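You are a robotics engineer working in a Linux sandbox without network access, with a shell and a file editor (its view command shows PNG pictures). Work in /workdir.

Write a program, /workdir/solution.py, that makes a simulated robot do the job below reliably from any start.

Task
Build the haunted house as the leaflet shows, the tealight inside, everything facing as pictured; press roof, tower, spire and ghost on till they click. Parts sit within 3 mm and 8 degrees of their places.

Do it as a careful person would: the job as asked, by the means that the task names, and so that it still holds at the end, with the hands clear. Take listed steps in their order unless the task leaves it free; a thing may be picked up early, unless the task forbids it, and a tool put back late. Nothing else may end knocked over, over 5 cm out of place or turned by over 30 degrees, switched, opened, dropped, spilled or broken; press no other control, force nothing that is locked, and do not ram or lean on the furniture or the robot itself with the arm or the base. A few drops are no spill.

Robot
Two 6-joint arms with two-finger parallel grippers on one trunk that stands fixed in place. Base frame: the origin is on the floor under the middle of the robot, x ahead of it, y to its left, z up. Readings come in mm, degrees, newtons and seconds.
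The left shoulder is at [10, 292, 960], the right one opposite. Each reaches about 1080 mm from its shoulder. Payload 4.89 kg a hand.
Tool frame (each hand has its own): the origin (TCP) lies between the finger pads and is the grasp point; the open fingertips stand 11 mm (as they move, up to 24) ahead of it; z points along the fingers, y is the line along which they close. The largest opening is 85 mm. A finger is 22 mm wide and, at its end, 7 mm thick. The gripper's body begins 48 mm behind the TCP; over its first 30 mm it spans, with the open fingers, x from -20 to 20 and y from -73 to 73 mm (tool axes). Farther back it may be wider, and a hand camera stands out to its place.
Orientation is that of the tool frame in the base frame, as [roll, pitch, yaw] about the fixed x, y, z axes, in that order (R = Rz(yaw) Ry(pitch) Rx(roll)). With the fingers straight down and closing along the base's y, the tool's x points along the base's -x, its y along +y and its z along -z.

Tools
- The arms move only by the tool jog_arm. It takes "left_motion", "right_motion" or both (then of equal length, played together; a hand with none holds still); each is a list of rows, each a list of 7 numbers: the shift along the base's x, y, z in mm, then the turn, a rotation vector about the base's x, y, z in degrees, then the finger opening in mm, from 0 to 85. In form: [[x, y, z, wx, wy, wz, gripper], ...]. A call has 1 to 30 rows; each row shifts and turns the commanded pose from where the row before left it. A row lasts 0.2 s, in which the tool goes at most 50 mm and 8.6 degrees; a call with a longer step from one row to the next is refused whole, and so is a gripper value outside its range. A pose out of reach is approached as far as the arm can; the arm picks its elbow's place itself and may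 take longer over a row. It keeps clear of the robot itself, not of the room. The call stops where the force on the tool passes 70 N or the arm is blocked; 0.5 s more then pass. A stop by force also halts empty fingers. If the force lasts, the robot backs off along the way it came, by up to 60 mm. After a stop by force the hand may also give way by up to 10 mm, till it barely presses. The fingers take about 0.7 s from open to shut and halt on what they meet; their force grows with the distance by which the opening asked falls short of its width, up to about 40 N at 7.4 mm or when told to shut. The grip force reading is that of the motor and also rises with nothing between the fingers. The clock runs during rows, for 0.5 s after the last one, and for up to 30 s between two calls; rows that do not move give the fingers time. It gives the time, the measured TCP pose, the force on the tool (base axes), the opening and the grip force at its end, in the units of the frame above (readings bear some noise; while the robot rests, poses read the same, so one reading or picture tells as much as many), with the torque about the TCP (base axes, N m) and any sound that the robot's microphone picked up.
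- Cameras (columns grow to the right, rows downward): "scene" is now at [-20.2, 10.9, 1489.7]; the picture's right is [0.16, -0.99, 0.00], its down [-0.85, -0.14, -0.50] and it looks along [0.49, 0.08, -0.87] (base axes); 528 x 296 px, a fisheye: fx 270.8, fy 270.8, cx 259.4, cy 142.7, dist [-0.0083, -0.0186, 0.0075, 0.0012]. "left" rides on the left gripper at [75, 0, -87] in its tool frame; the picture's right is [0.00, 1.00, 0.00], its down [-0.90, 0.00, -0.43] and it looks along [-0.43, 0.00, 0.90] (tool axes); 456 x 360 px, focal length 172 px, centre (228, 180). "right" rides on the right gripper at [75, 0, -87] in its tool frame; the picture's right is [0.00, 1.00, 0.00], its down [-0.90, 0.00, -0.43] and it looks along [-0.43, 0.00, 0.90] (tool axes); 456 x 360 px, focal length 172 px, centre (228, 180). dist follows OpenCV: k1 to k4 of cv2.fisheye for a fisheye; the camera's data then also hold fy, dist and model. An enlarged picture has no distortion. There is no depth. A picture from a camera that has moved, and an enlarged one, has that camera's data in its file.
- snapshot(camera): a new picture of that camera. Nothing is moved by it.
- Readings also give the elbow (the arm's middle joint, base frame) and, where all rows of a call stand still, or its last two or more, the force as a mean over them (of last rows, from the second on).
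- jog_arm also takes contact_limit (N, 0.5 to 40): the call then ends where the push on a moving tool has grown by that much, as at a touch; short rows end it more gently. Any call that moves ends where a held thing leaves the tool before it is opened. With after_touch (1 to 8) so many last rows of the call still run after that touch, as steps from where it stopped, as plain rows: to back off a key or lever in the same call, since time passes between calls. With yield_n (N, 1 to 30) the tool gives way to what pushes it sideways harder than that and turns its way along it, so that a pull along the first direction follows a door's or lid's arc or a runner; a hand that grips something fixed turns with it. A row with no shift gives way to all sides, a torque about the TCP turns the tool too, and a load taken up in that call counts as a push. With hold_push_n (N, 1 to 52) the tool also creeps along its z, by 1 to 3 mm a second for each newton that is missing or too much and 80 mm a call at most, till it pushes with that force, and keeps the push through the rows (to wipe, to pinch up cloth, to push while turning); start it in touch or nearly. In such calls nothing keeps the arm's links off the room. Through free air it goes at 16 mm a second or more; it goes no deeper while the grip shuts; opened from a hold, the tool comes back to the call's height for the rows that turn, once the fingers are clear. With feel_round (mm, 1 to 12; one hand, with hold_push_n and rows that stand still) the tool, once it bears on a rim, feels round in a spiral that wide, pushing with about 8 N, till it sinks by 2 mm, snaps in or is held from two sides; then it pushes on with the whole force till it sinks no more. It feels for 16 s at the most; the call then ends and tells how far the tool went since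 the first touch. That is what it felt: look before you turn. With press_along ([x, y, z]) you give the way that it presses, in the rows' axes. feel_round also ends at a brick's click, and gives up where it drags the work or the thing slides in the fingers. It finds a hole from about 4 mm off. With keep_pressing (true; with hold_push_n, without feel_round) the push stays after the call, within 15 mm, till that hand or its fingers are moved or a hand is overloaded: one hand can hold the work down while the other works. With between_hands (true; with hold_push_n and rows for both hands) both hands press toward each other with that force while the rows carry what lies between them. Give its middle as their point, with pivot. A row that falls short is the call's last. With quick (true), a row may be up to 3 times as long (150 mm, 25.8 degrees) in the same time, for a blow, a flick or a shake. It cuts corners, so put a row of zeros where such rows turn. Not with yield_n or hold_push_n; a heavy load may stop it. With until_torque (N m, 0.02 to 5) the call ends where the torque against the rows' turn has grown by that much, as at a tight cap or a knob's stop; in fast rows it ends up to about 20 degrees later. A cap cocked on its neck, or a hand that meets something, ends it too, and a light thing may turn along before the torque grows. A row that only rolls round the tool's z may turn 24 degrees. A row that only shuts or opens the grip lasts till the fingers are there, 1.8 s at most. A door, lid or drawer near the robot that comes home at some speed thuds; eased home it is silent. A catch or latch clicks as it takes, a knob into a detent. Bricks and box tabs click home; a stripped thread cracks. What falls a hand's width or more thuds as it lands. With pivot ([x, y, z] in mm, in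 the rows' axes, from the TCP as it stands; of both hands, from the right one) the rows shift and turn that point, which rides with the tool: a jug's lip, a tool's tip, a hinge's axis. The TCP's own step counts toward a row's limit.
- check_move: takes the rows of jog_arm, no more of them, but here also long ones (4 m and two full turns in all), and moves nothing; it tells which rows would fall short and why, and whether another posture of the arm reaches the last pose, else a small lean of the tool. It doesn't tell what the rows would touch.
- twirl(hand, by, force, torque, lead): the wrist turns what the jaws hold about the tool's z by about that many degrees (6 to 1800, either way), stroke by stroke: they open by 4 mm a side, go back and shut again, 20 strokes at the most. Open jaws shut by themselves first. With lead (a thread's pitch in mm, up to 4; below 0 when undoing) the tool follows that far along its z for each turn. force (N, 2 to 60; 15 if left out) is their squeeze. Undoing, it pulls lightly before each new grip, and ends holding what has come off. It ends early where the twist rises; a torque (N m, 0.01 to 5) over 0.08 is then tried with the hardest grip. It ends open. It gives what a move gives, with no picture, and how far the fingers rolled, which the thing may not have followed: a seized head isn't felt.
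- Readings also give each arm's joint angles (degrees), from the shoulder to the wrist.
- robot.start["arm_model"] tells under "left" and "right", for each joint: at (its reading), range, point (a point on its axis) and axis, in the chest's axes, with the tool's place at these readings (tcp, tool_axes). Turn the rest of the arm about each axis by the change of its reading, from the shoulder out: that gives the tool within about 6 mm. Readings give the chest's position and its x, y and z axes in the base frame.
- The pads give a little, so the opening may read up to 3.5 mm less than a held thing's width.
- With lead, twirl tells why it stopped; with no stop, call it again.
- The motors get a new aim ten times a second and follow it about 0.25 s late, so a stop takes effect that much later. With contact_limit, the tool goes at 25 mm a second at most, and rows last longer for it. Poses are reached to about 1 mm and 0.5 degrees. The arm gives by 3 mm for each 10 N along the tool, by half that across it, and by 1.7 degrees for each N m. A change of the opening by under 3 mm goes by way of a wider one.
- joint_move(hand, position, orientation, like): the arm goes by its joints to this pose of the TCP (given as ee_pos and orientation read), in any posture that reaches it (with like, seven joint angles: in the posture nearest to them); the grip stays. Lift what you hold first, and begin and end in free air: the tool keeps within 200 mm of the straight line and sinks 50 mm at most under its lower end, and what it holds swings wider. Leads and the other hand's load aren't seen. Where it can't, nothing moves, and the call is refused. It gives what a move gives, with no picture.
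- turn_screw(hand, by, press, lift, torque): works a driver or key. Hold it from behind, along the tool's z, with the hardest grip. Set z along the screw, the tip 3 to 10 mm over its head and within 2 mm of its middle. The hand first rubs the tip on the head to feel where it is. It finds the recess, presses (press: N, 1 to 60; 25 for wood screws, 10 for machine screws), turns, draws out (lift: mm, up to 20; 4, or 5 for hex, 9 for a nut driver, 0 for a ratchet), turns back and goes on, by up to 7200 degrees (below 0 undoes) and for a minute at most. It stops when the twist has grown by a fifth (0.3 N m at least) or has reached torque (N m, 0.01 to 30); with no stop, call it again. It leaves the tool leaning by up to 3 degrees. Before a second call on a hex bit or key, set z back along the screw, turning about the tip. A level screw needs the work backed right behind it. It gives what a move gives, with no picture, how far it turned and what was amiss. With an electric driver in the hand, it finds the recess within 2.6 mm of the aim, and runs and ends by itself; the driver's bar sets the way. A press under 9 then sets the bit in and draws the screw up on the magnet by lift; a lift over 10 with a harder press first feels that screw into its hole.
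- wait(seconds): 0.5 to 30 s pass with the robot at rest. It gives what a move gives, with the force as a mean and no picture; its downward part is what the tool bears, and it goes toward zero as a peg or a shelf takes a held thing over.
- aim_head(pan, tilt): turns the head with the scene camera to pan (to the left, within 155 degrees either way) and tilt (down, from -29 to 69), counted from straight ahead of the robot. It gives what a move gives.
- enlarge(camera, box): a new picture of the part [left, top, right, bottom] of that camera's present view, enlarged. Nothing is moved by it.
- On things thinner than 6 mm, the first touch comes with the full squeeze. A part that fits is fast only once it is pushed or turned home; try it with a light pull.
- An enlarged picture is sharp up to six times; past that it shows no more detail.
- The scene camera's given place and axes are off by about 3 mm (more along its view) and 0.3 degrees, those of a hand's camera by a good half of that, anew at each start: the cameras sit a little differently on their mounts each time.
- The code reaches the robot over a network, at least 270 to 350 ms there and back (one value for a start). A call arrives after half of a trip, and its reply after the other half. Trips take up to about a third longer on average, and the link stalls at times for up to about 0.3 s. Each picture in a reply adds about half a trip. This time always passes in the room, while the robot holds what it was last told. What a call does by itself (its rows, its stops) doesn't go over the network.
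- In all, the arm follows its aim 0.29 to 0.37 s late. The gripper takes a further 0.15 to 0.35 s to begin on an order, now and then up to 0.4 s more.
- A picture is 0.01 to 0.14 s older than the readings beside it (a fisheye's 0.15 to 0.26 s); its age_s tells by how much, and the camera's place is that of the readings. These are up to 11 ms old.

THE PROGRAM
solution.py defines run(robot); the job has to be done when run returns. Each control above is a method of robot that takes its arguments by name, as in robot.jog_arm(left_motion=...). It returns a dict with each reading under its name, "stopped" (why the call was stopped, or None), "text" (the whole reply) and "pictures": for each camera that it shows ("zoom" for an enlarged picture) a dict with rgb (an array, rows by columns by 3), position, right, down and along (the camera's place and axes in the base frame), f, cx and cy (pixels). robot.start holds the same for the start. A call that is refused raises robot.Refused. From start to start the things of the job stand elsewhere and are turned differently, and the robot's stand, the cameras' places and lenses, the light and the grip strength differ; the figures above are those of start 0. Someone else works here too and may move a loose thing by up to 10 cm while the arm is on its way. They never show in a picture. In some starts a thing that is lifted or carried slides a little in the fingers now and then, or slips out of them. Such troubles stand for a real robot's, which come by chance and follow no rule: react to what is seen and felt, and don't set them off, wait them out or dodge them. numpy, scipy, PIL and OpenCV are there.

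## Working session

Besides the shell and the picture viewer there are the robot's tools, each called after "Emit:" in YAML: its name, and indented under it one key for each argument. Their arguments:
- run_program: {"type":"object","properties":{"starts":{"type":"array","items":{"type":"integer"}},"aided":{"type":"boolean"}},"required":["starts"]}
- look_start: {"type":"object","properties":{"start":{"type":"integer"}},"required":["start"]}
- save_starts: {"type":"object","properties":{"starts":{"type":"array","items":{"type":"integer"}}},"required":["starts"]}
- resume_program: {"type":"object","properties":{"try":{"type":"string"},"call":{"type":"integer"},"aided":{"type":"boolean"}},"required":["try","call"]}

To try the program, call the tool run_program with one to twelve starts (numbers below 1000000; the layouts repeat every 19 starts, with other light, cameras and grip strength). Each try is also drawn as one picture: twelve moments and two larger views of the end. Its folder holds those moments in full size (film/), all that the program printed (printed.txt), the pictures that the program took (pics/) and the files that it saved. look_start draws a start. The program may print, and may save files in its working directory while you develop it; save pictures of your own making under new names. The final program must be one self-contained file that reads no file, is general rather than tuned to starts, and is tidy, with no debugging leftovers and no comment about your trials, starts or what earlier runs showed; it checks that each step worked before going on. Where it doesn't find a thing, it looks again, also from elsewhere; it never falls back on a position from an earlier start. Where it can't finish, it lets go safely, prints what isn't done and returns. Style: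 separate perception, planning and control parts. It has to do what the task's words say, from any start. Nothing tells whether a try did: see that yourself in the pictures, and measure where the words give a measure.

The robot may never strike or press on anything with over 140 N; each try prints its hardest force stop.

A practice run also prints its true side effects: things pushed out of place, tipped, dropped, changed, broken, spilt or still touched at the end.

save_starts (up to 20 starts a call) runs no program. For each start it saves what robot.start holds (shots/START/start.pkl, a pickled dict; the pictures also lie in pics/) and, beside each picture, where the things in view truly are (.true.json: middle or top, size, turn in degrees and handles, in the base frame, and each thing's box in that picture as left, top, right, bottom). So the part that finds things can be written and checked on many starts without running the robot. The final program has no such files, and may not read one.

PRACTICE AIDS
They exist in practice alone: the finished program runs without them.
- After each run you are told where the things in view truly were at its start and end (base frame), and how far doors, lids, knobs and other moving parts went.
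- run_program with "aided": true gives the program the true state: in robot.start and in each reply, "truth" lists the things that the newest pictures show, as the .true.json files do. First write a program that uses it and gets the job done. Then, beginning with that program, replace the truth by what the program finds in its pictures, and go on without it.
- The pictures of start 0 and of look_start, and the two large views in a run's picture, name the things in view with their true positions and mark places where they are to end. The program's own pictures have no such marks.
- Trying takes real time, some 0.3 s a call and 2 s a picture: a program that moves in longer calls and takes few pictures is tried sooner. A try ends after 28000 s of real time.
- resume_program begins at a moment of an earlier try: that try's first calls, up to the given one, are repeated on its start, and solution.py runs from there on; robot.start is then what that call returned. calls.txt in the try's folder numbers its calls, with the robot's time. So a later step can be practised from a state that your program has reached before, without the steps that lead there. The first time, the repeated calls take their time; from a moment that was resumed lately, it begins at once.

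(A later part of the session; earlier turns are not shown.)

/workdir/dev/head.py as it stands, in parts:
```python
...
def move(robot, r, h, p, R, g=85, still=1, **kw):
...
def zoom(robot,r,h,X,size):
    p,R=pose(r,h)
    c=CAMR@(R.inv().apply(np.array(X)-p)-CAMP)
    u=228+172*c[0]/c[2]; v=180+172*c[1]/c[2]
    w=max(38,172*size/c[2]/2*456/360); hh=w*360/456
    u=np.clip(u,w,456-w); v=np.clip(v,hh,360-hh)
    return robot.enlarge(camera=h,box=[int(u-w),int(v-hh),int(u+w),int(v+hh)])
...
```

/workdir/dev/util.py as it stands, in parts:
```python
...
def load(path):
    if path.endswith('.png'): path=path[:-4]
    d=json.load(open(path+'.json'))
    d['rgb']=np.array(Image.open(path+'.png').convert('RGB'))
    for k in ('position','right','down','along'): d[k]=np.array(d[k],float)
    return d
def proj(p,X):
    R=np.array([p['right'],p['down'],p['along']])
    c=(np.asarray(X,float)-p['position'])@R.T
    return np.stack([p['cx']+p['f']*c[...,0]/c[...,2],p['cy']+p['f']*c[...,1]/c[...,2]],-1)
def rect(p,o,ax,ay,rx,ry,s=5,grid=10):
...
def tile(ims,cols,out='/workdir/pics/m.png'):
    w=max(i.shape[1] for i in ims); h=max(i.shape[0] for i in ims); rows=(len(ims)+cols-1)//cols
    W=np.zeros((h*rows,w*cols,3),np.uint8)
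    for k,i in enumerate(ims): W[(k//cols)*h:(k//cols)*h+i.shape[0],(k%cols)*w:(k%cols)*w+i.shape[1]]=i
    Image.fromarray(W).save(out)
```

View /workdir/runs/008_start1/film.png

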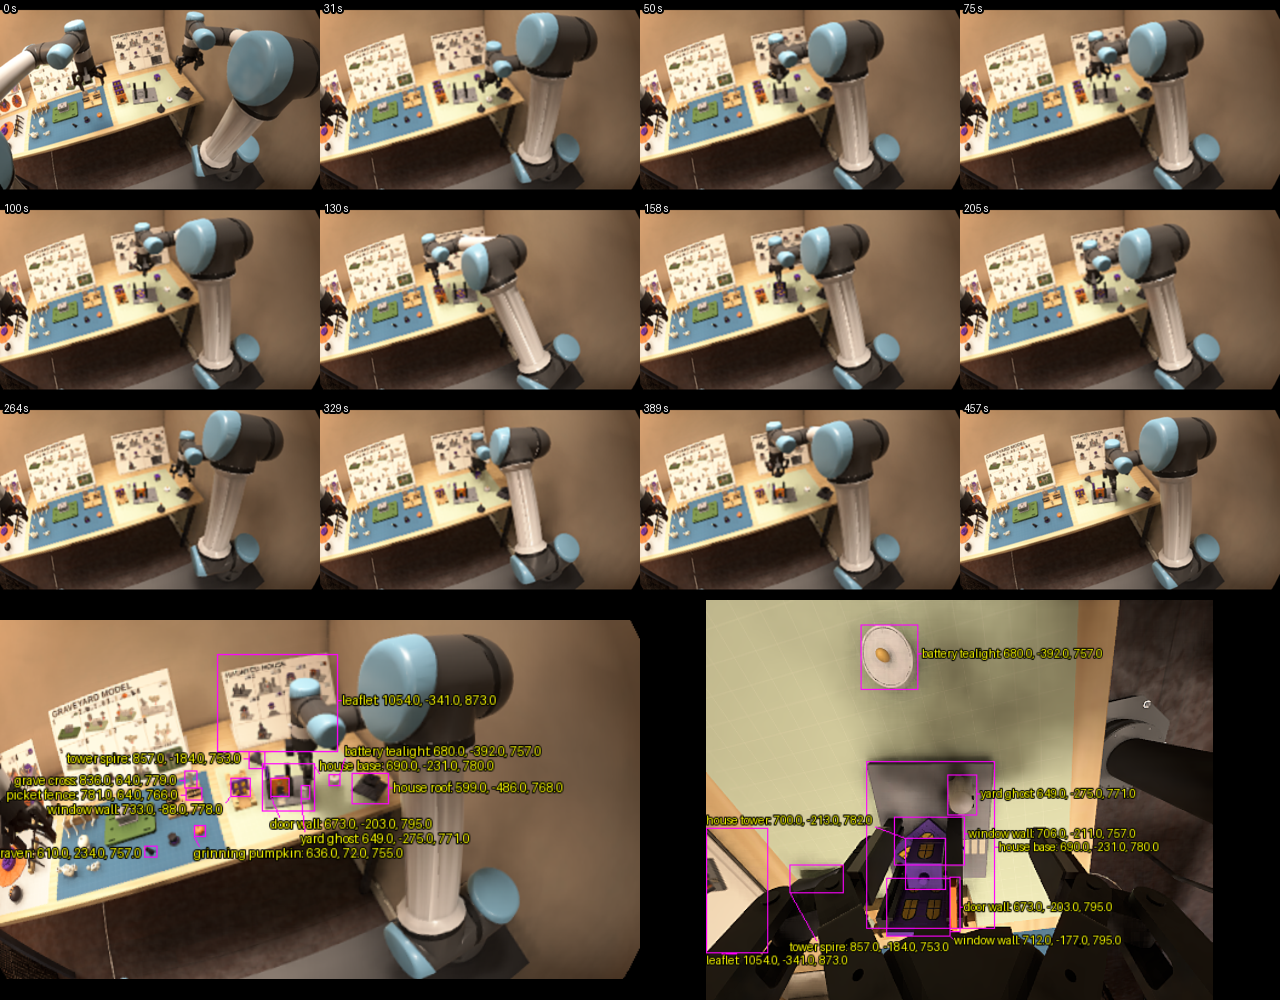

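```bash
cd /workdir; sed -n '/===== roof/,/===== ghost/p' runs/008_start1/printed.txt | grep -v -e settle -e mount -e "jog.*{} .*None \['hardest" | sed "s/the force on the tool changed by as much.*got \[/CONTACT [/; s/\"stopped in row.*//" | cut -c1-330 | head -50; echo; grep settle runs/008_start1/printed.txt | head -40
```

```text
===== roof 258.4
   jog 264.2 {} [609.8, -447.0, 882.5] [1.8, 4.0, 0.7] [-0.42, 0.15, 0.06] 85.4 stopped in row 23 (right hand): the arm was blocked (forearm on something outside); the commanded pose is now the measured one ['the right forearm leant on something, up to 97 N', 'hardest press of base, trunk or arm so far: 93 N', 'stops so far: 1',
   jog 266.4 {} [607.8, -437.4, 877.6] [0.1, -0.3, -0.9] [-0.01, -0.04, -0.02] 85.4 stopped in row 3 (right hand): the arm was blocked; the commanded pose is now the measured one ['the right forearm leant on something, up to 95 N', 'hardest press of base, trunk or arm so far: 93 N', 'stops so far: 2', 'stopped in row 3 (right ha
refit roof [599.34, -485.78, 740.0] 34.47 q 0.85 change [0.41, -0.01, 0.0, 0.0, -0.0, 0.47]
   jog 269.4 {} [605.3, -437.5, 855.9] [-1.3, -0.5, -0.6] [-0.01, 0.03, -0.02] 62.6 stopped in row 5 (right hand): the arm was blocked (forearm on something outside); the commanded pose is now the measured one ['the right forearm leant on something, up to 63 N', 'hardest press of base, trunk or arm so far: 93 N', 'stops so far: 
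   jog 272.6 {'contact_limit': 8} [603.4, -440.0, 836.7] [0.0, -0.4, -0.8] [0.0, 0.0, 0.01] 62.6 stopped in row 3 (right hand): the arm was blocked (forearm on something outside); the commanded pose is now the measured one ['the right forearm leant on something, up to 74 N', 'hardest press of base, trunk or arm so far: 93 N', 's
   jog 274.2 {} [602.8, -451.3, 826.6] [0.3, 0.8, 0.0] [-0.01, -0.03, 0.04] 62.6 None ['the right forearm leant on something, up to 63 N', 'hardest press of base, trunk or arm so far: 93 N', 'stops so far: 4']
   jog 276.1 {} [602.9, -441.2, 825.2] [0.2, 0.9, 0.7] [0.03, -0.02, -0.02] 62.6 stopped in row 2 (right hand): the arm was blocked (forearm on something outside); the commanded pose is now the measured one ['the right forearm leant on something, up to 76 N', 'hardest press of base, trunk or arm so far: 93 N', 'stops so far: 5',
   jog 278.5 {} [604.0, -441.8, 817.8] [0.1, -0.2, 1.0] [-0.01, -0.02, -0.01] 62.6 stopped in row 4 (right hand): the arm was blocked (forearm on something outside); the commanded pose is now the measured one ['the right forearm leant on something, up to 80 N', 'hardest press of base, trunk or arm so far: 93 N', 'stops so far: 6
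gripped 0.1 36.0 [0.1, -0.8, 1.0] [604.3, -441.6, 817.5]
inhand roof q 0.18 change [2.76, 0.02, 1.32, -0.03, 3.07, -0.01]
   TRUTH house roof [599.0, -486.0, 768.0] 34.0 0 [740.0, 797.0]
inhand roof q 0.27 change [-3.02, 0.04, -0.72, -0.01, -3.28, -0.26]
refit base [688.14, -236.78, 740.03] -102.68 q 0.8 change [-0.55, -0.12, 0.0, -0.0, 0.0, 0.42]
   TRUTH house roof [599.0, -486.0, 768.0] 34.0 0 [740.0, 797.0]
   jog 297.9 {'contact_limit': 5} [671.7, -210.3, 888.8] [-0.1, 0.5, 0.2] [0.01, 0.01, 0.0] 0.1 None ['hardest press of base, trunk or arm so far: 93 N', 'stops so far: 6']
down [0.55, -0.72, -3.24, -0.11, -0.23, 0.02]
   jog 300.9 {'hold_push_n': 25} [672.4, -210.0, 850.6] [-4.1, -0.8, 24.7] [-0.04, 0.23, -0.02] 0.1 None ['hardest press of base, trunk or arm so far: 93 N', 'stops so far: 6']
pressed [1.0, -1.47, -41.39, -0.21, -0.23, 0.02]
   TRUTH house roof [599.0, -486.0, 768.0] 34.0 0 [740.0, 797.0]
   TRUTH house base [688.0, -237.0, 780.0] -103.0 0 [740.0, 820.0]
result 0.2 [-0.17, -0.81, -0.24, 0.08, 0.07, 0.3]
   TRUTH house roof [599.0, -486.0, 768.0] 34.0 0 [740.0, 797.0]
===== tower 307.6
refit tower [806.67, -374.6, 740.0] 96.04 q 0.86 change [-0.56, 0.39, 0.0, 0.0, -0.0, 0.04]
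   jog 318.7 {'contact_limit': 8} [808.1, -374.1, 764.5] [0.2, 0.8, 0.7] [0.03, -0.03, -0.01] 51.8 None ['hardest press of base, trunk or arm so far: 93 N', 'stops so far: 6']
gripped 33.9 45.1 [-1.1, -0.4, -0.3] [806.7, -374.7, 773.4]
inhand tower q 0.89 change [-0.66, -0.18, 0.13, -0.1, -0.17, 0.06]
   TRUTH house tower [806.0, -375.0, 788.0] 96.0 0 [765.0, 810.0]
   TRUTH tower spire [542.0, -288.0, 770.0] -62.0 0 [740.0, 800.0]
inhand tower q 0.96 change [0.62, -0.02, -0.76, -0.09, -0.18, 0.03]
refit base [687.69, -239.16, 740.03] -102.26 q 0.9 change [2.42, 0.08, -0.0, 0.0, 0.0, 0.42]
   TRUTH house tower [702.0, -218.0, 895.0] 77.0 0 [872.0, 917.0]
   TRUTH tower spire [542.0, -288.0, 770.0] -62.0 0 [740.0, 800.0]
   jog 344.9 {'contact_limit': 5} [701.6, -218.0, 892.2] [-0.5, 0.6, -0.7] [0.0, 0.03, 0.0] 33.9 None ['hardest press of base, trunk or arm so far: 93 N', 'stops so far: 6']
down [-0.62, 1.01, -3.59, 0.05, -0.09, -0.39]
   jog 347.9 {'hold_push_n': 25} [700.7, -218.3, 831.4] [-0.3, 0.3, 0.4] [0.0, -0.02, 0.01] 33.9 None ['hardest press of base, trunk or arm so far: 93 N', 'stops so far: 6']
pressed [-1.11, 1.82, -64.39, 0.05, -0.09, -0.39]
   TRUTH house tower [701.0, -218.0, 820.0] 77.0 0 [798.0, 843.0]
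   TRUTH tower spire [542.0, -288.0, 770.0] -62.0 0 [740.0, 800.0]
   TRUTH house base [688.0, -239.0, 780.0] -102.0 0 [740.0, 820.0]
result 0.29 [-0.7, 1.99, 2.93, -0.23, 0.34, -0.01]
   TRUTH house tower [699.0, -213.0, 782.0] 77.0 0 [760.0, 805.0]
   TRUTH tower spire [542.0, -288.0, 770.0] -62.0 0 [740.0, 800.0]
===== spire 353.6
refit spire [542.32, -288.26, 740.0] 0.0 q 0.77 change [0.32, -0.26, 0.0, 0.0, 0.0, 0.0]
   jog 365.6 {'contact_limit': 8} [542.7, -288.3, 762.3] [0.0, 0.6, -0.2] [-0.01, -0.04, 0.01] 64.5 None ['hardest press of base, trunk or arm so far: 93 N', 'stops so far: 6']
gripped 47.6 45.1 [-0.1, -0.2, 0.3] [542.7, -288.3, 762.2]
inhand spire q 0.76 change [-0.64, -0.4, -0.04, -0.11, 0.32, 0.01]
   TRUTH tower spire [542.0, -288.0, 796.0] -62.0 0 [766.0, 826.0]

   settle [-2.61, 1.57, 0.67] [-0.1, -0.0, -0.2]
   settle [-1.81, 1.07, -0.23] [-0.1, -0.0, -0.2]
   settle [0.39, -0.83, -0.33] [-0.1, 0.0, 0.3]
   settle [-0.15, 1.37, 0.92] [-0.06, 0.19, -0.07]
   settle [0.55, -0.13, 0.02] [-0.06, 0.19, -0.07]
   settle [0.65, 0.17, -1.08] [-0.06, 0.19, -0.07]
   settle [0.54, 0.32, -0.58] [0.22, -0.39, -0.07]
   settle [-0.6, 0.58, 0.51] [-0.04, 0.28, -0.07]
   settle [0.13, -0.92, 0.22] [-0.24, -0.18, -0.07]
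   settle [-0.63, -0.79, -0.79] [0.0, -0.2, -0.13]
   settle [-0.43, 0.11, -0.89] [0.0, -0.2, -0.13]
   settle [-0.2, 0.52, -0.33] [-0.02, 0.14, -0.2]
   settle [-0.28, -0.7, -0.42] [-0.04, 0.05, -0.2]
   settle [-0.4, -0.56, -0.43] [-0.02, 0.14, 0.3]
   settle [-0.1, 0.24, 0.77] [-0.02, 0.14, 0.3]
   settle [-0.26, 0.2, 0.81] [0.0, -0.3, 0.16]
   settle [-0.33, -0.36, 2.15] [0.1, 0.12, -0.25]
   settle [0.37, 0.94, -0.25] [0.1, 0.12, -0.25]
   settle [-0.22, -0.26, -0.15] [0.1, 0.12, 0.25]
   settle [-0.59, -0.12, 0.71] [0.07, -0.12, -0.26]
   settle [-0.08, -0.56, -0.32] [-0.08, 0.05, 0.03]
   settle [-0.18, -0.56, -0.32] [-0.08, 0.05, 0.03]
   settle [0.32, 0.54, -0.32] [-0.08, 0.05, 0.03]
   settle [0.5, 0.94, -0.32] [0.39, -0.16, 0.03]
   settle [0.12, 0.54, 0.88] [-0.08, 0.05, 0.03]
   settle [0.02, -0.46, -0.12] [-0.08, 0.05, 0.03]
   settle [1.28, -0.87, 0.81] [0.2, 0.1, -0.08]
   settle [1.88, -0.17, 0.91] [0.2, 0.1, -0.08]
   settle [-0.12, 0.23, -0.29] [0.2, 0.1, -0.08]
   settle [-0.13, 1.15, 0.89] [0.18, 0.33, -0.05]
   settle [0.87, 0.05, -0.01] [0.18, 0.33, -0.05]
   settle [0.18, 0.18, -0.01] [-0.03, -0.13, -0.05]
   settle [-4.19, -45.73, -37.89] [0.32, 0.74, -5.33]
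   settle [-3.56, -34.43, -27.79] [0.31, 0.6, -3.63]
   settle [-3.67, -44.49, -26.39] [0.53, 0.63, -3.53]
   settle [0.23, 0.49, -0.59] [0.27, -0.03, -0.02]
   settle [0.13, 0.49, 0.01] [0.27, -0.03, -0.02]
   settle [-0.07, 0.1, -0.19] [-0.2, 0.16, -0.02]
   settle [-1.38, -0.51, 10.98] [-0.07, -0.31, 0.04]
   settle [-1.08, 0.39, 6.08] [-0.07, -0.31, 0.04]
```

```bash
cd /workdir; cat >> dev/util.py <<'EOF'
def proj_any(p,X):
    if 'dist' not in p: return proj(p,X)
    R=np.array([p['right'],p['down'],p['along']])
    c=(np.asarray(X,float)-p['position'])@R.T
    r=np.hypot(c[...,0],c[...,1]); th=np.arctan2(r,c[...,2]); k=p['dist']
    td=th*(1+k[0]*th**2+k[1]*th**4+k[2]*th**6+k[3]*th**8)
    return np.stack([p['cx']+p['f']*td*c[...,0]/r,p['cy']+p['fy']*td*c[...,1]/r],-1)
EOF
cat > dev/m5.py <<'EOF'
import sys; sys.path.insert(0,'/workdir/dev')
import util
from util import *
pa=proj_any; pp=util.proj
util.proj=lambda p,X: pa(p,X) if 'dist' in p else pp(p,X)
ims=[]
for f,z in (('runs/006_start1/pics/031_right',740),('shots/1/pics/000_right',740),('shots/1/pics/000_right',0),('shots/15/pics/000_right',740),('shots/16/pics/000_right',740),('shots/18/pics/000_scene',740)):
    p=load(f); print(f,p['position'])
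    ims.append(rect(p,[0,0,z],[0,-1,0],[1,0,0],(-150,850),(150,1200),s=0.6,grid=100))
tile(ims,3)
EOF
python3 dev/m5.py
```

```text
runs/006_start1/pics/031_right [ 542.5  -62.8 1142.3]
shots/1/pics/000_right [ 453.6 -427.5 1098.4]
shots/1/pics/000_right [ 453.6 -427.5 1098.4]
shots/15/pics/000_right [ 341.7 -374.2 1167.9]
shots/16/pics/000_right [ 364.3 -525.1 1129.3]
shots/18/pics/000_scene [ -21.8  -17.7 1489.5]
```

View /workdir/pics/m.png

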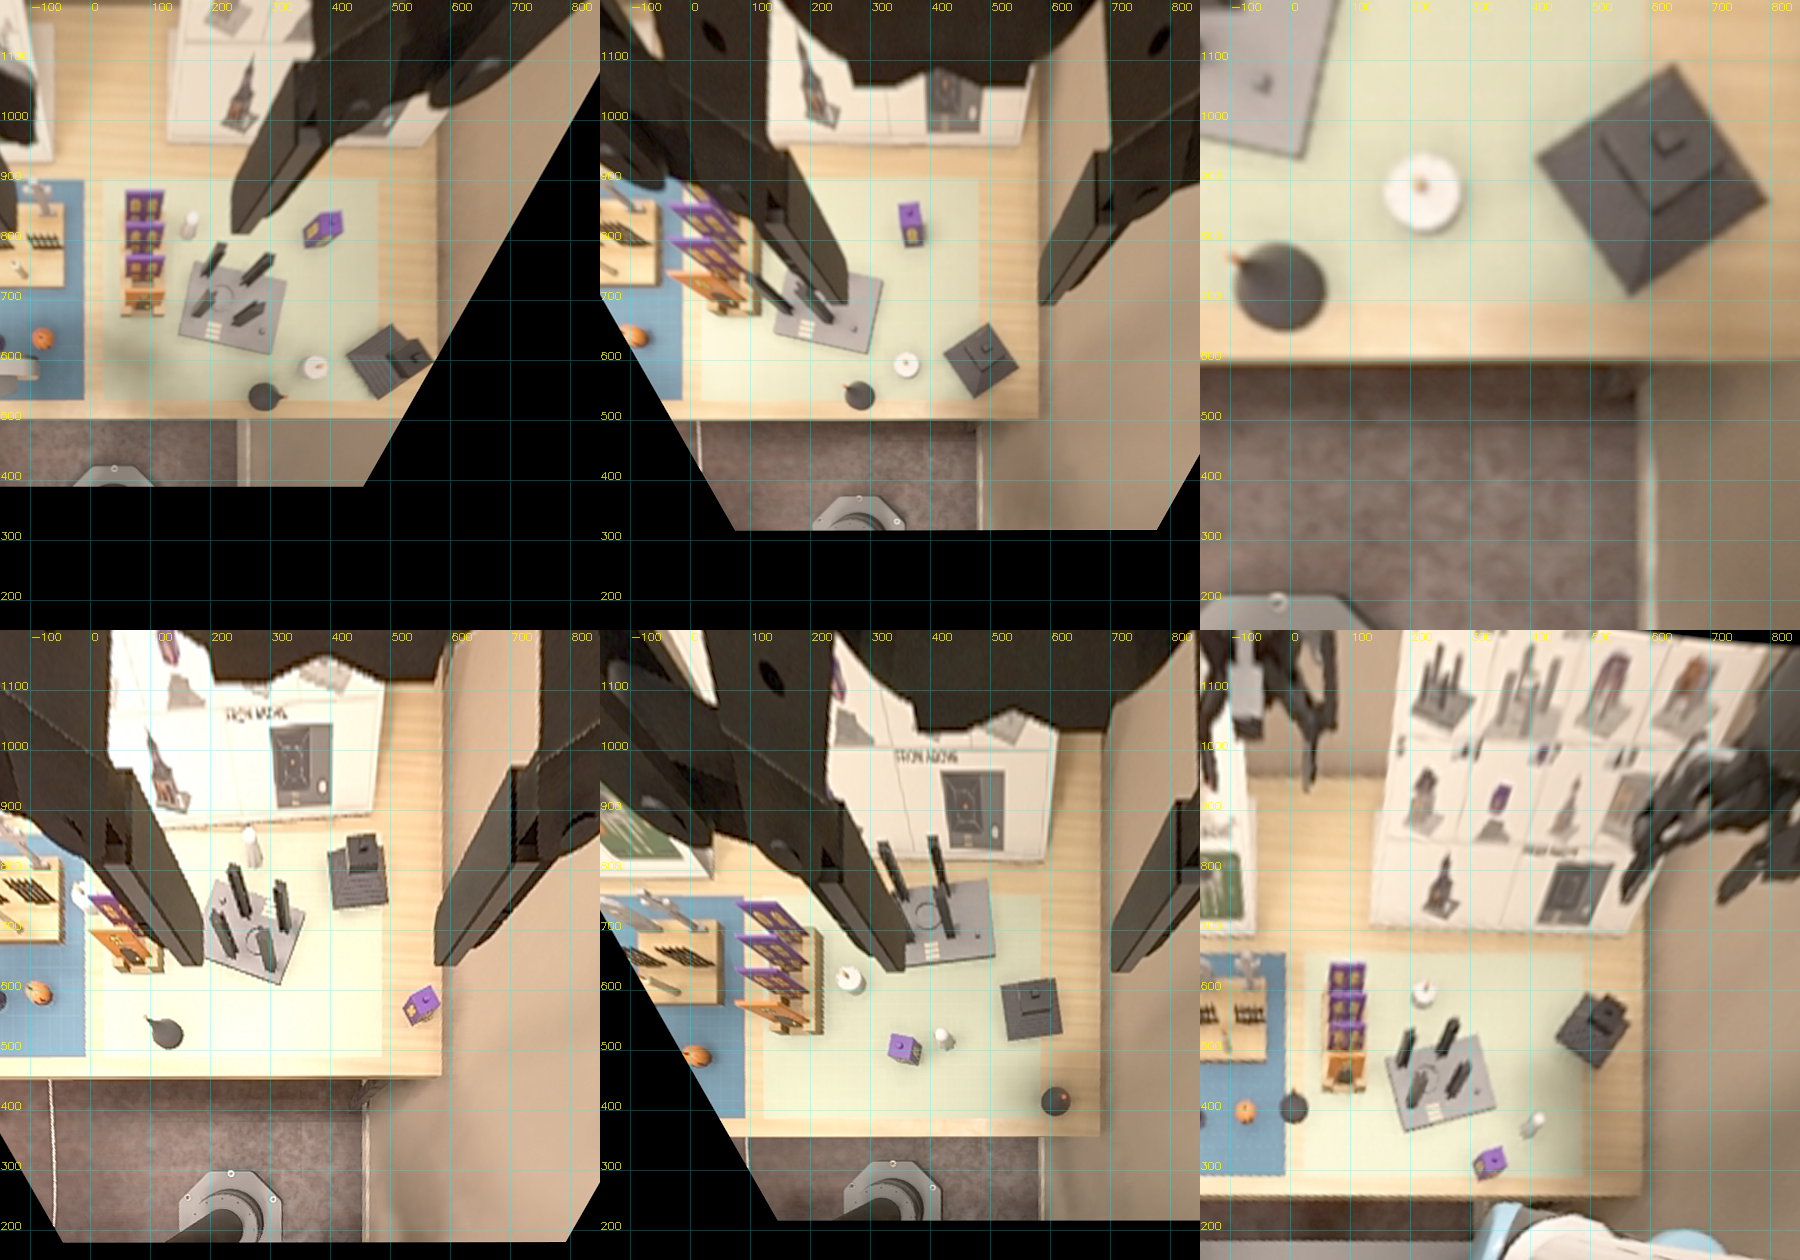

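```bash
cd /workdir; python3 - <<'EOF'
import json
for s in range(19):
    for c in ['scene','left','right']:
        d=json.load(open(f'shots/{s}/pics/000_{c}.true.json'))
        l=[t for t in d['things'] if 'leaflet' in t['name'] or 'rack' in t['name']]
        if l: print(s,[(t['name'],t['centre'],t['size'],t['yaw'],t['tilt']) for t in l]); break
EOF
cat dev/head.py > solution.py; cat >> solution.py <<'EOF'
def run(robot):
    import builtins
    r = robot.start
    r = move(robot,r,'left',[450,400,1080],D)
    r = move(robot,r,'right',[560,-280,1170],D)
    robot.snapshot(camera='right')
    w=[t for t in r['truth'] if t['name']=='door wall'][0]['centre']
    cx,cy=w[0]+29,w[1]-162
    r = move(robot,r,'right',[cx+20,cy-20,1130],D)
    robot.enlarge(camera='right',box=[64,0,292,180])
    robot.enlarge(camera='right',box=[184,0,412,180])
    if abs(w[0]-688)<1 and abs(w[1]+88)<1:
        r = move(robot,r,'right',[560,-200,1000],D,40)
        RL=Rot.from_euler('z',-90,degrees=True)*Rot.from_euler('y',-64.5,degrees=True)*D
        r=move(robot,r,'left',[520,200,1130],RL,still=4)
        robot.enlarge(camera='left',box=[114,30,342,210])
        r = move(robot,r,'right',[560,-200,1000],Rot.from_euler('z',90,degrees=True)*D,40)
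        robot.enlarge(camera='left',box=[114,30,342,210])
        r = move(robot,r,'right',[700,-150,900],Rot.from_euler('z',160,degrees=True)*D,85)
        zoom(robot,r,'right',[688,-88,778],110)
EOF
```

```text
(no output)
```

Emit:
run_program:
  starts: [1,2,3,6,15,16,18,12]
  aided: true

```text
start 1: the program ran to its end; ended at 24 s after 13 calls; force stops 0; side effects: none; picture: runs/009_start1/film.png
truly, at the start (base frame, mm): house base middle [688.0, -236.0, 780.0], turned -102.0 degrees; door wall middle [688.0, -88.0, 778.0], turned -90.0 degrees; window wall middle [733.0, -88.0, 778.0], turned -90.0 degrees; window wall middle [778.0, -88.0, 778.0], turned -90.0 degrees; window wall middle [823.0, -88.0, 778.0], turned -90.0 degrees; battery tealight middle [589.0, -366.0, 757.0], turned 7.0 degrees; house roof middle [599.0, -486.0, 768.0], turned 34.0 degrees; house tower middle [807.0, -374.0, 762.0], turned 96.0 degrees; tower spire middle [542.0, -288.0, 770.0], turned -62.0 degrees; yard ghost middle [815.0, -163.0, 761.0], turned -174.0 degrees; grinning pumpkin middle [636.0, 72.0, 755.0], turned -76.0 degrees; top hat middle [631.0, 157.0, 753.0], turned -90.0 degrees; toy candle middle [738.0, 102.0, 770.0], turned -90.0 degrees; raven middle [610.0, 234.0, 757.0], turned -102.0 degrees; picket fence middle [781.0, 64.0, 766.0], turned -90.0 degrees; picket fence middle [781.0, 140.0, 766.0], turned -90.0 degrees
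truly, at the end (base frame, mm): house base middle [688.0, -236.0, 780.0], turned -102.0 degrees; door wall middle [688.0, -88.0, 778.0], turned -90.0 degrees; window wall middle [733.0, -88.0, 778.0], turned -90.0 degrees; window wall middle [778.0, -88.0, 778.0], turned -90.0 degrees; window wall middle [823.0, -88.0, 778.0], turned -90.0 degrees; battery tealight middle [589.0, -366.0, 757.0], turned 7.0 degrees; house roof middle [599.0, -486.0, 768.0], turned 34.0 degrees; house tower middle [807.0, -374.0, 762.0], turned 96.0 degrees; tower spire middle [542.0, -288.0, 770.0], turned -62.0 degrees; yard ghost middle [815.0, -163.0, 761.0], turned -174.0 degrees; picket fence middle [781.0, 64.0, 766.0], turned -90.0 degrees; grinning pumpkin middle [636.0, 72.0, 755.0], turned -76.0 degrees; grave cross middle [836.0, 64.0, 779.0], turned -90.0 degrees; toy candle middle [738.0, 102.0, 770.0], turned -90.0 degrees; picket fence middle [781.0, 140.0, 766.0], turned -90.0 degrees; gravestone middle [836.0, 140.0, 776.0], turned -90.0 degrees
move 2.9 [ 450  400 1080] [452.1, 399.9, 1079.6] [-179.9, 0.0, -180.0] 85.0 None
move 5.0 [ 560 -280 1170] [564.5, -278.8, 1169.4] [180.0, -0.1, -180.0] 85.3 None
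move 7.6 [ 737. -270. 1130.] [738.1, -269.2, 1132.9] [179.9, -0.1, -180.0] 85.3 None
move 11.0 [ 560 -200 1000] [559.2, -201.7, 1001.2] [179.9, -0.1, -180.0] 39.8 None
move 15.6 [ 520  200 1130] [519.4, 200.7, 1130.3] [-179.8, 64.7, 90.5] 85.0 None
move 19.6 [ 560 -200 1000] [560.3, -199.6, 1000.7] [179.8, -0.2, -89.9] 39.8 None
move 23.0 [ 700 -150  900] [701.3, -150.5, 899.3] [-179.8, 0.0, -19.8] 85.0 None

start 2: the program ran to its end; ended at 9 s after 6 calls; force stops 0; side effects: none; picture: runs/009_start2/film.png
truly, at the start (base frame, mm): house base middle [770.0, -286.0, 780.0], turned -4.0 degrees; door wall middle [739.0, -138.0, 778.0], turned -90.0 degrees; window wall middle [784.0, -138.0, 778.0], turned -90.0 degrees; window wall middle [829.0, -138.0, 778.0], turned -90.0 degrees; window wall middle [874.0, -138.0, 778.0], turned -90.0 degrees; battery tealight middle [952.0, -186.0, 757.0], turned 146.0 degrees; house roof middle [755.0, -513.0, 768.0], turned 20.0 degrees; house tower middle [956.0, -387.0, 762.0], turned -54.0 degrees; tower spire middle [621.0, -138.0, 770.0], turned -177.0 degrees; yard ghost middle [912.0, -576.0, 761.0], turned 109.0 degrees; grinning pumpkin middle [686.0, 22.0, 755.0], turned -76.0 degrees; top hat middle [681.0, 107.0, 753.0], turned -90.0 degrees; raven middle [660.0, 184.0, 757.0], turned -102.0 degrees; toy candle middle [788.0, 52.0, 770.0], turned -90.0 degrees; picket fence middle [831.0, 14.0, 766.0], turned -90.0 degrees; picket fence middle [831.0, 90.0, 766.0], turned -90.0 degrees
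truly, at the end (base frame, mm): house base middle [770.0, -286.0, 780.0], turned -4.0 degrees; door wall middle [739.0, -138.0, 778.0], turned -90.0 degrees; window wall middle [784.0, -138.0, 778.0], turned -90.0 degrees; window wall middle [829.0, -138.0, 778.0], turned -90.0 degrees; window wall middle [874.0, -138.0, 778.0], turned -90.0 degrees; battery tealight middle [952.0, -186.0, 757.0], turned 146.0 degrees; house roof middle [755.0, -513.0, 768.0], turned 20.0 degrees; house tower middle [956.0, -387.0, 762.0], turned -54.0 degrees; tower spire middle [621.0, -138.0, 770.0], turned -177.0 degrees; yard ghost middle [912.0, -576.0, 761.0], turned 109.0 degrees; raven middle [660.0, 184.0, 757.0], turned -102.0 degrees; leaflet middle [1123.0, -337.0, 873.0], turned -90.0 degrees
move 2.8 [ 450  400 1080] [447.4, 399.7, 1081.5] [-179.9, 0.0, -180.0] 85.2 None
move 5.0 [ 560 -280 1170] [558.7, -280.1, 1169.9] [-180.0, 0.0, 180.0] 85.1 None
move 7.7 [ 788. -320. 1130.] [789.3, -321.2, 1130.1] [-180.0, -0.1, 180.0] 85.1 None

start 3: the program ran to its end; ended at 9 s after 6 calls; force stops 0; side effects: none; picture: runs/009_start3/film.png
truly, at the start (base frame, mm): house base middle [561.0, -253.0, 780.0], turned 61.0 degrees; door wall middle [539.0, -88.0, 778.0], turned -90.0 degrees; window wall middle [584.0, -88.0, 778.0], turned -90.0 degrees; window wall middle [629.0, -88.0, 778.0], turned -90.0 degrees; window wall middle [674.0, -88.0, 778.0], turned -90.0 degrees; battery tealight middle [536.0, 3.0, 757.0], turned 10.0 degrees; house roof middle [684.0, -426.0, 768.0], turned 83.0 degrees; house tower middle [464.0, -42.0, 762.0], turned 96.0 degrees; tower spire middle [541.0, -430.0, 770.0], turned 133.0 degrees; yard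 ghost middle [729.0, -148.0, 761.0], turned -53.0 degrees; picket fence middle [631.0, 64.0, 766.0], turned -90.0 degrees; grave cross middle [686.0, 64.0, 779.0], turned -90.0 degrees; toy candle middle [588.0, 102.0, 770.0], turned -90.0 degrees; grinning pumpkin middle [486.0, 72.0, 755.0], turned -76.0 degrees; picket fence middle [631.0, 140.0, 766.0], turned -90.0 degrees; gravestone middle [686.0, 140.0, 776.0], turned -90.0 degrees
truly, at the end (base frame, mm): house base middle [561.0, -253.0, 780.0], turned 61.0 degrees; door wall middle [539.0, -88.0, 778.0], turned -90.0 degrees; window wall middle [584.0, -88.0, 778.0], turned -90.0 degrees; window wall middle [629.0, -88.0, 778.0], turned -90.0 degrees; window wall middle [674.0, -88.0, 778.0], turned -90.0 degrees; battery tealight middle [536.0, 3.0, 757.0], turned 10.0 degrees; house roof middle [684.0, -426.0, 768.0], turned 83.0 degrees; house tower middle [464.0, -42.0, 762.0], turned 96.0 degrees; tower spire middle [541.0, -430.0, 770.0], turned 133.0 degrees; yard ghost middle [729.0, -148.0, 761.0], turned -53.0 degrees; raven middle [460.0, 234.0, 757.0], turned -102.0 degrees; graveyard plinth middle [601.0, 307.0, 771.0], turned -90.0 degrees; arm bone middle [665.0, 455.0, 768.0], turned 180.0 degrees; arm bone middle [665.0, 493.0, 768.0], turned 180.0 degrees; leg bone middle [664.0, 531.0, 767.0], turned -180.0 degrees; top hat middle [481.0, 157.0, 753.0], turned -90.0 degrees
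move 3.1 [ 450  400 1080] [449.4, 400.1, 1083.6] [-179.9, 0.0, -180.0] 85.1 None
move 5.7 [ 560 -280 1170] [560.0, -279.4, 1168.7] [-180.0, 0.0, -180.0] 85.3 None
move 7.8 [ 588. -270. 1130.] [590.0, -268.8, 1130.6] [-180.0, 0.0, -180.0] 85.3 None

start 6: the program ran to its end; ended at 8 s after 6 calls; force stops 0; side effects: none; picture: runs/009_start6/film.png
truly, at the start (base frame, mm): house base middle [765.0, -259.0, 780.0], turned -144.0 degrees; door wall middle [739.0, -88.0, 778.0], turned -90.0 degrees; window wall middle [784.0, -88.0, 778.0], turned -90.0 degrees; window wall middle [829.0, -88.0, 778.0], turned -90.0 degrees; window wall middle [874.0, -88.0, 778.0], turned -90.0 degrees; battery tealight middle [880.0, -7.0, 757.0], turned 169.0 degrees; house roof middle [869.0, -436.0, 768.0], turned -151.0 degrees; house tower middle [911.0, -214.0, 762.0], turned -119.0 degrees; tower spire middle [629.0, -415.0, 770.0], turned -124.0 degrees; yard ghost middle [599.0, -332.0, 761.0], turned 136.0 degrees; raven middle [660.0, 234.0, 757.0], turned -102.0 degrees
truly, at the end (base frame, mm): house base middle [765.0, -259.0, 780.0], turned -144.0 degrees; door wall middle [739.0, -88.0, 778.0], turned -90.0 degrees; window wall middle [784.0, -88.0, 778.0], turned -90.0 degrees; window wall middle [829.0, -88.0, 778.0], turned -90.0 degrees; window wall middle [874.0, -88.0, 778.0], turned -90.0 degrees; battery tealight middle [880.0, -7.0, 757.0], turned 169.0 degrees; house roof middle [869.0, -436.0, 768.0], turned -151.0 degrees; house tower middle [911.0, -214.0, 762.0], turned -119.0 degrees; tower spire middle [629.0, -415.0, 770.0], turned -124.0 degrees; yard ghost middle [599.0, -332.0, 761.0], turned 136.0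 degrees; raven middle [660.0, 234.0, 757.0], turned -102.0 degrees; leaflet middle [1100.0, -221.0, 873.0], turned -82.0 degrees
move 1.6 [ 450  400 1080] [451.4, 398.4, 1078.3] [179.9, 0.0, -180.0] 84.9 None
move 3.9 [ 560 -280 1170] [562.0, -278.7, 1168.5] [-180.0, 0.0, 180.0] 85.4 None
move 6.6 [ 788. -270. 1130.] [789.7, -271.9, 1128.6] [-180.0, -0.1, 180.0] 85.4 None

start 15: the program ran to its end; ended at 9 s after 6 calls; force stops 0; side effects: none; picture: runs/009_start15/film.png
truly, at the start (base frame, mm): house base middle [687.0, -264.0, 780.0], turned 70.0 degrees; door wall middle [639.0, -88.0, 778.0], turned -90.0 degrees; window wall middle [684.0, -88.0, 778.0], turned -90.0 degrees; window wall middle [729.0, -88.0, 778.0], turned -90.0 degrees; window wall middle [774.0, -88.0, 778.0], turned -90.0 degrees; battery tealight middle [738.0, -7.0, 757.0], turned 64.0 degrees; house roof middle [773.0, -443.0, 768.0], turned -174.0 degrees; house tower middle [560.0, -539.0, 762.0], turned 28.0 degrees; tower spire middle [522.0, -132.0, 770.0], turned 33.0 degrees; yard ghost middle [810.0, -273.0, 761.0], turned 117.0 degrees; toy candle middle [688.0, 102.0, 770.0], turned -90.0 degrees; grinning pumpkin middle [586.0, 72.0, 755.0], turned -76.0 degrees; picket fence middle [731.0, 64.0, 766.0], turned -90.0 degrees; picket fence middle [731.0, 140.0, 766.0], turned -90.0 degrees; top hat middle [581.0, 157.0, 753.0], turned -90.0 degrees; grave cross middle [786.0, 64.0, 779.0], turned -90.0 degrees
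truly, at the end (base frame, mm): house base middle [687.0, -264.0, 780.0], turned 70.0 degrees; door wall middle [639.0, -88.0, 778.0], turned -90.0 degrees; window wall middle [684.0, -88.0, 778.0], turned -90.0 degrees; window wall middle [729.0, -88.0, 778.0], turned -90.0 degrees; window wall middle [774.0, -88.0, 778.0], turned -90.0 degrees; battery tealight middle [738.0, -7.0, 757.0], turned 64.0 degrees; house roof middle [773.0, -443.0, 768.0], turned -174.0 degrees; house tower middle [560.0, -539.0, 762.0], turned 28.0 degrees; tower spire middle [522.0, -132.0, 770.0], turned 33.0 degrees; yard ghost middle [810.0, -273.0, 761.0], turned 117.0 degrees; raven middle [560.0, 234.0, 757.0], turned -102.0 degrees; leaflet middle [962.0, -249.0, 873.0], turned -86.0 degrees; graveyard plinth middle [701.0, 307.0, 771.0], turned -90.0 degrees; top hat middle [581.0, 157.0, 753.0], turned -90.0 degrees
move 2.9 [ 450  400 1080] [448.1, 398.0, 1076.0] [-179.9, 0.1, -180.0] 85.0 None
move 5.0 [ 560 -280 1170] [559.8, -279.9, 1172.3] [180.0, 0.0, 180.0] 85.1 None
move 7.3 [ 688. -270. 1130.] [684.8, -271.5, 1126.8] [180.0, 0.0, 180.0] 85.1 None

start 16: the program ran to its end; ended at 9 s after 6 calls; force stops 0; side effects: none; picture: runs/009_start16/film.png
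truly, at the start (base frame, mm): house base middle [704.0, -425.0, 780.0], turned -83.0 degrees; door wall middle [538.0, -188.0, 778.0], turned -90.0 degrees; window wall middle [583.0, -188.0, 778.0], turned -90.0 degrees; window wall middle [628.0, -188.0, 778.0], turned -90.0 degrees; window wall middle [673.0, -188.0, 778.0], turned -90.0 degrees; battery tealight middle [608.0, -276.0, 757.0], turned -177.0 degrees; house roof middle [563.0, -567.0, 768.0], turned -82.0 degrees; house tower middle [493.0, -367.0, 762.0], turned -101.0 degrees; tower spire middle [414.0, -607.0, 770.0], turned -31.0 degrees; yard ghost middle [512.0, -427.0, 761.0], turned 162.0 degrees; toy candle middle [588.0, 2.0, 770.0], turned -90.0 degrees; picket fence middle [631.0, -36.0, 766.0], turned -90.0 degrees; grave cross middle [686.0, -36.0, 779.0], turned -90.0 degrees; grinning pumpkin middle [486.0, -28.0, 755.0], turned -76.0 degrees; picket fence middle [631.0, 40.0, 766.0], turned -90.0 degrees; gravestone middle [686.0, 40.0, 776.0], turned -90.0 degrees
truly, at the end (base frame, mm): house base middle [704.0, -425.0, 780.0], turned -83.0 degrees; door wall middle [538.0, -188.0, 778.0], turned -90.0 degrees; window wall middle [583.0, -188.0, 778.0], turned -90.0 degrees; window wall middle [628.0, -188.0, 778.0], turned -90.0 degrees; window wall middle [673.0, -188.0, 778.0], turned -90.0 degrees; battery tealight middle [608.0, -276.0, 757.0], turned -177.0 degrees; house roof middle [563.0, -567.0, 768.0], turned -82.0 degrees; house tower middle [493.0, -367.0, 762.0], turned -101.0 degrees; tower spire middle [414.0, -607.0, 770.0], turned -31.0 degrees; yard ghost middle [512.0, -427.0, 761.0], turned 162.0 degrees; leg bone middle [664.0, 431.0, 767.0],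 turned 180.0 degrees; arm bone middle [665.0, 393.0, 768.0], turned 180.0 degrees; arm bone middle [665.0, 355.0, 768.0], turned 180.0 degrees; graveyard plinth middle [601.0, 207.0, 771.0], turned -90.0 degrees; raven middle [460.0, 134.0, 757.0], turned -102.0 degrees; leaflet middle [907.0, -381.0, 873.0], turned -91.0 degrees
move 3.4 [ 450  400 1080] [451.0, 398.8, 1081.7] [-179.9, 0.0, -180.0] 85.4 None
move 5.9 [ 560 -280 1170] [559.1, -279.2, 1168.7] [-179.9, 0.0, -180.0] 85.1 None
move 8.2 [ 587. -370. 1130.] [586.7, -370.5, 1129.6] [-180.0, 0.0, -180.0] 85.1 None

start 18: the program ran to its end; ended at 8 s after 6 calls; force stops 0; side effects: none; picture: runs/009_start18/film.png
truly, at the start (base frame, mm): house base middle [437.0, -247.0, 780.0], turned -75.0 degrees; door wall middle [439.0, -88.0, 778.0], turned -90.0 degrees; window wall middle [484.0, -88.0, 778.0], turned -90.0 degrees; window wall middle [529.0, -88.0, 778.0], turned -90.0 degrees; window wall middle [574.0, -88.0, 778.0], turned -90.0 degrees; battery tealight middle [580.0, -218.0, 757.0], turned 145.0 degrees; house roof middle [522.0, -494.0, 768.0], turned 145.0 degrees; house tower middle [299.0, -322.0, 762.0], turned 109.0 degrees; tower spire middle [396.0, -7.0, 770.0], turned -34.0 degrees; yard ghost middle [363.0, -392.0, 761.0], turned 146.0 degrees; grave cross middle [586.0, 64.0, 779.0], turned -90.0 degrees; picket fence middle [531.0, 64.0, 766.0], turned -90.0 degrees; gravestone middle [586.0, 140.0, 776.0], turned -90.0 degrees; toy candle middle [488.0, 102.0, 770.0], turned -90.0 degrees; picket fence middle [531.0, 140.0, 766.0], turned -90.0 degrees; grinning pumpkin middle [386.0, 72.0, 755.0], turned -76.0 degrees
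truly, at the end (base frame, mm): house base middle [437.0, -247.0, 780.0], turned -75.0 degrees; door wall middle [439.0, -88.0, 778.0], turned -90.0 degrees; window wall middle [484.0, -88.0, 778.0], turned -90.0 degrees; window wall middle [529.0, -88.0, 778.0], turned -90.0 degrees; window wall middle [574.0, -88.0, 778.0], turned -90.0 degrees; battery tealight middle [580.0, -218.0, 757.0], turned 145.0 degrees; house roof middle [522.0, -494.0, 768.0], turned 145.0 degrees; house tower middle [299.0, -322.0, 762.0], turned 109.0 degrees; tower spire middle [396.0, -7.0, 770.0], turned -34.0 degrees; yard ghost middle [363.0, -392.0, 761.0], turned 146.0 degrees; arm bone middle [565.0, 455.0, 768.0], turned 180.0 degrees; graveyard plinth middle [501.0, 307.0, 771.0], turned -90.0 degrees; arm bone middle [565.0, 493.0, 768.0], turned 180.0 degrees; leg bone middle [564.0, 531.0, 767.0], turned -180.0 degrees; leg bone middle [564.0, 569.0, 767.0], turned 180.0 degrees; raven middle [360.0, 234.0, 757.0], turned -102.0 degrees
move 2.8 [ 450  400 1080] [449.7, 400.0, 1080.3] [-179.9, 0.0, 180.0] 85.3 None
move 5.0 [ 560 -280 1170] [560.1, -279.4, 1168.8] [180.0, 0.0, -180.0] 84.9 None
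move 7.0 [ 488. -270. 1130.] [487.0, -270.6, 1129.7] [180.0, 0.1, 179.9] 84.9 None

start 12: the program ran to its end; ended at 9 s after 6 calls; force stops 0; side effects: none; picture: runs/009_start12/film.png
truly, at the start (base frame, mm): house base middle [683.0, -296.0, 780.0], turned 100.0 degrees; door wall middle [689.0, -138.0, 778.0], turned -90.0 degrees; window wall middle [734.0, -138.0, 778.0], turned -90.0 degrees; window wall middle [779.0, -138.0, 778.0], turned -90.0 degrees; window wall middle [824.0, -138.0, 778.0], turned -90.0 degrees; battery tealight middle [747.0, -437.0, 757.0], turned 69.0 degrees; house roof middle [883.0, -232.0, 768.0], turned 91.0 degrees; house tower middle [676.0, -510.0, 762.0], turned 118.0 degrees; tower spire middle [844.0, -375.0, 770.0], turned 120.0 degrees; yard ghost middle [686.0, -580.0, 761.0], turned -105.0 degrees; grinning pumpkin middle [636.0, 22.0, 755.0], turned -76.0 degrees; top hat middle [631.0, 107.0, 753.0], turned -90.0 degrees; toy candle middle [738.0, 52.0, 770.0], turned -90.0 degrees; raven middle [610.0, 184.0, 757.0], turned -102.0 degrees; picket fence middle [781.0, 14.0, 766.0], turned -90.0 degrees; picket fence middle [781.0, 90.0, 766.0], turned -90.0 degrees
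truly, at the end (base frame, mm): house base middle [683.0, -296.0, 780.0], turned 100.0 degrees; door wall middle [689.0, -138.0, 778.0], turned -90.0 degrees; window wall middle [734.0, -138.0, 778.0], turned -90.0 degrees; window wall middle [779.0, -138.0, 778.0], turned -90.0 degrees; window wall middle [824.0, -138.0, 778.0], turned -90.0 degrees; battery tealight middle [747.0, -437.0, 757.0], turned 69.0 degrees; house roof middle [883.0, -232.0, 768.0], turned 91.0 degrees; house tower middle [676.0, -510.0, 762.0], turned 118.0 degrees; tower spire middle [844.0, -375.0, 770.0], turned 120.0 degrees; yard ghost middle [686.0, -580.0, 761.0], turned -105.0 degrees; raven middle [610.0, 184.0, 757.0], turned -102.0 degrees; leaflet middle [1062.0, -377.0, 873.0], turned -91.0 degrees
move 2.9 [ 450  400 1080] [450.0, 399.3, 1081.3] [-179.9, 0.0, 180.0] 85.4 None
move 5.1 [ 560 -280 1170] [559.2, -280.6, 1171.4] [-180.0, 0.0, 180.0] 85.1 None
move 7.8 [ 738. -320. 1130.] [737.3, -321.7, 1132.0] [-180.0, -0.1, 180.0] 85.1 None
```

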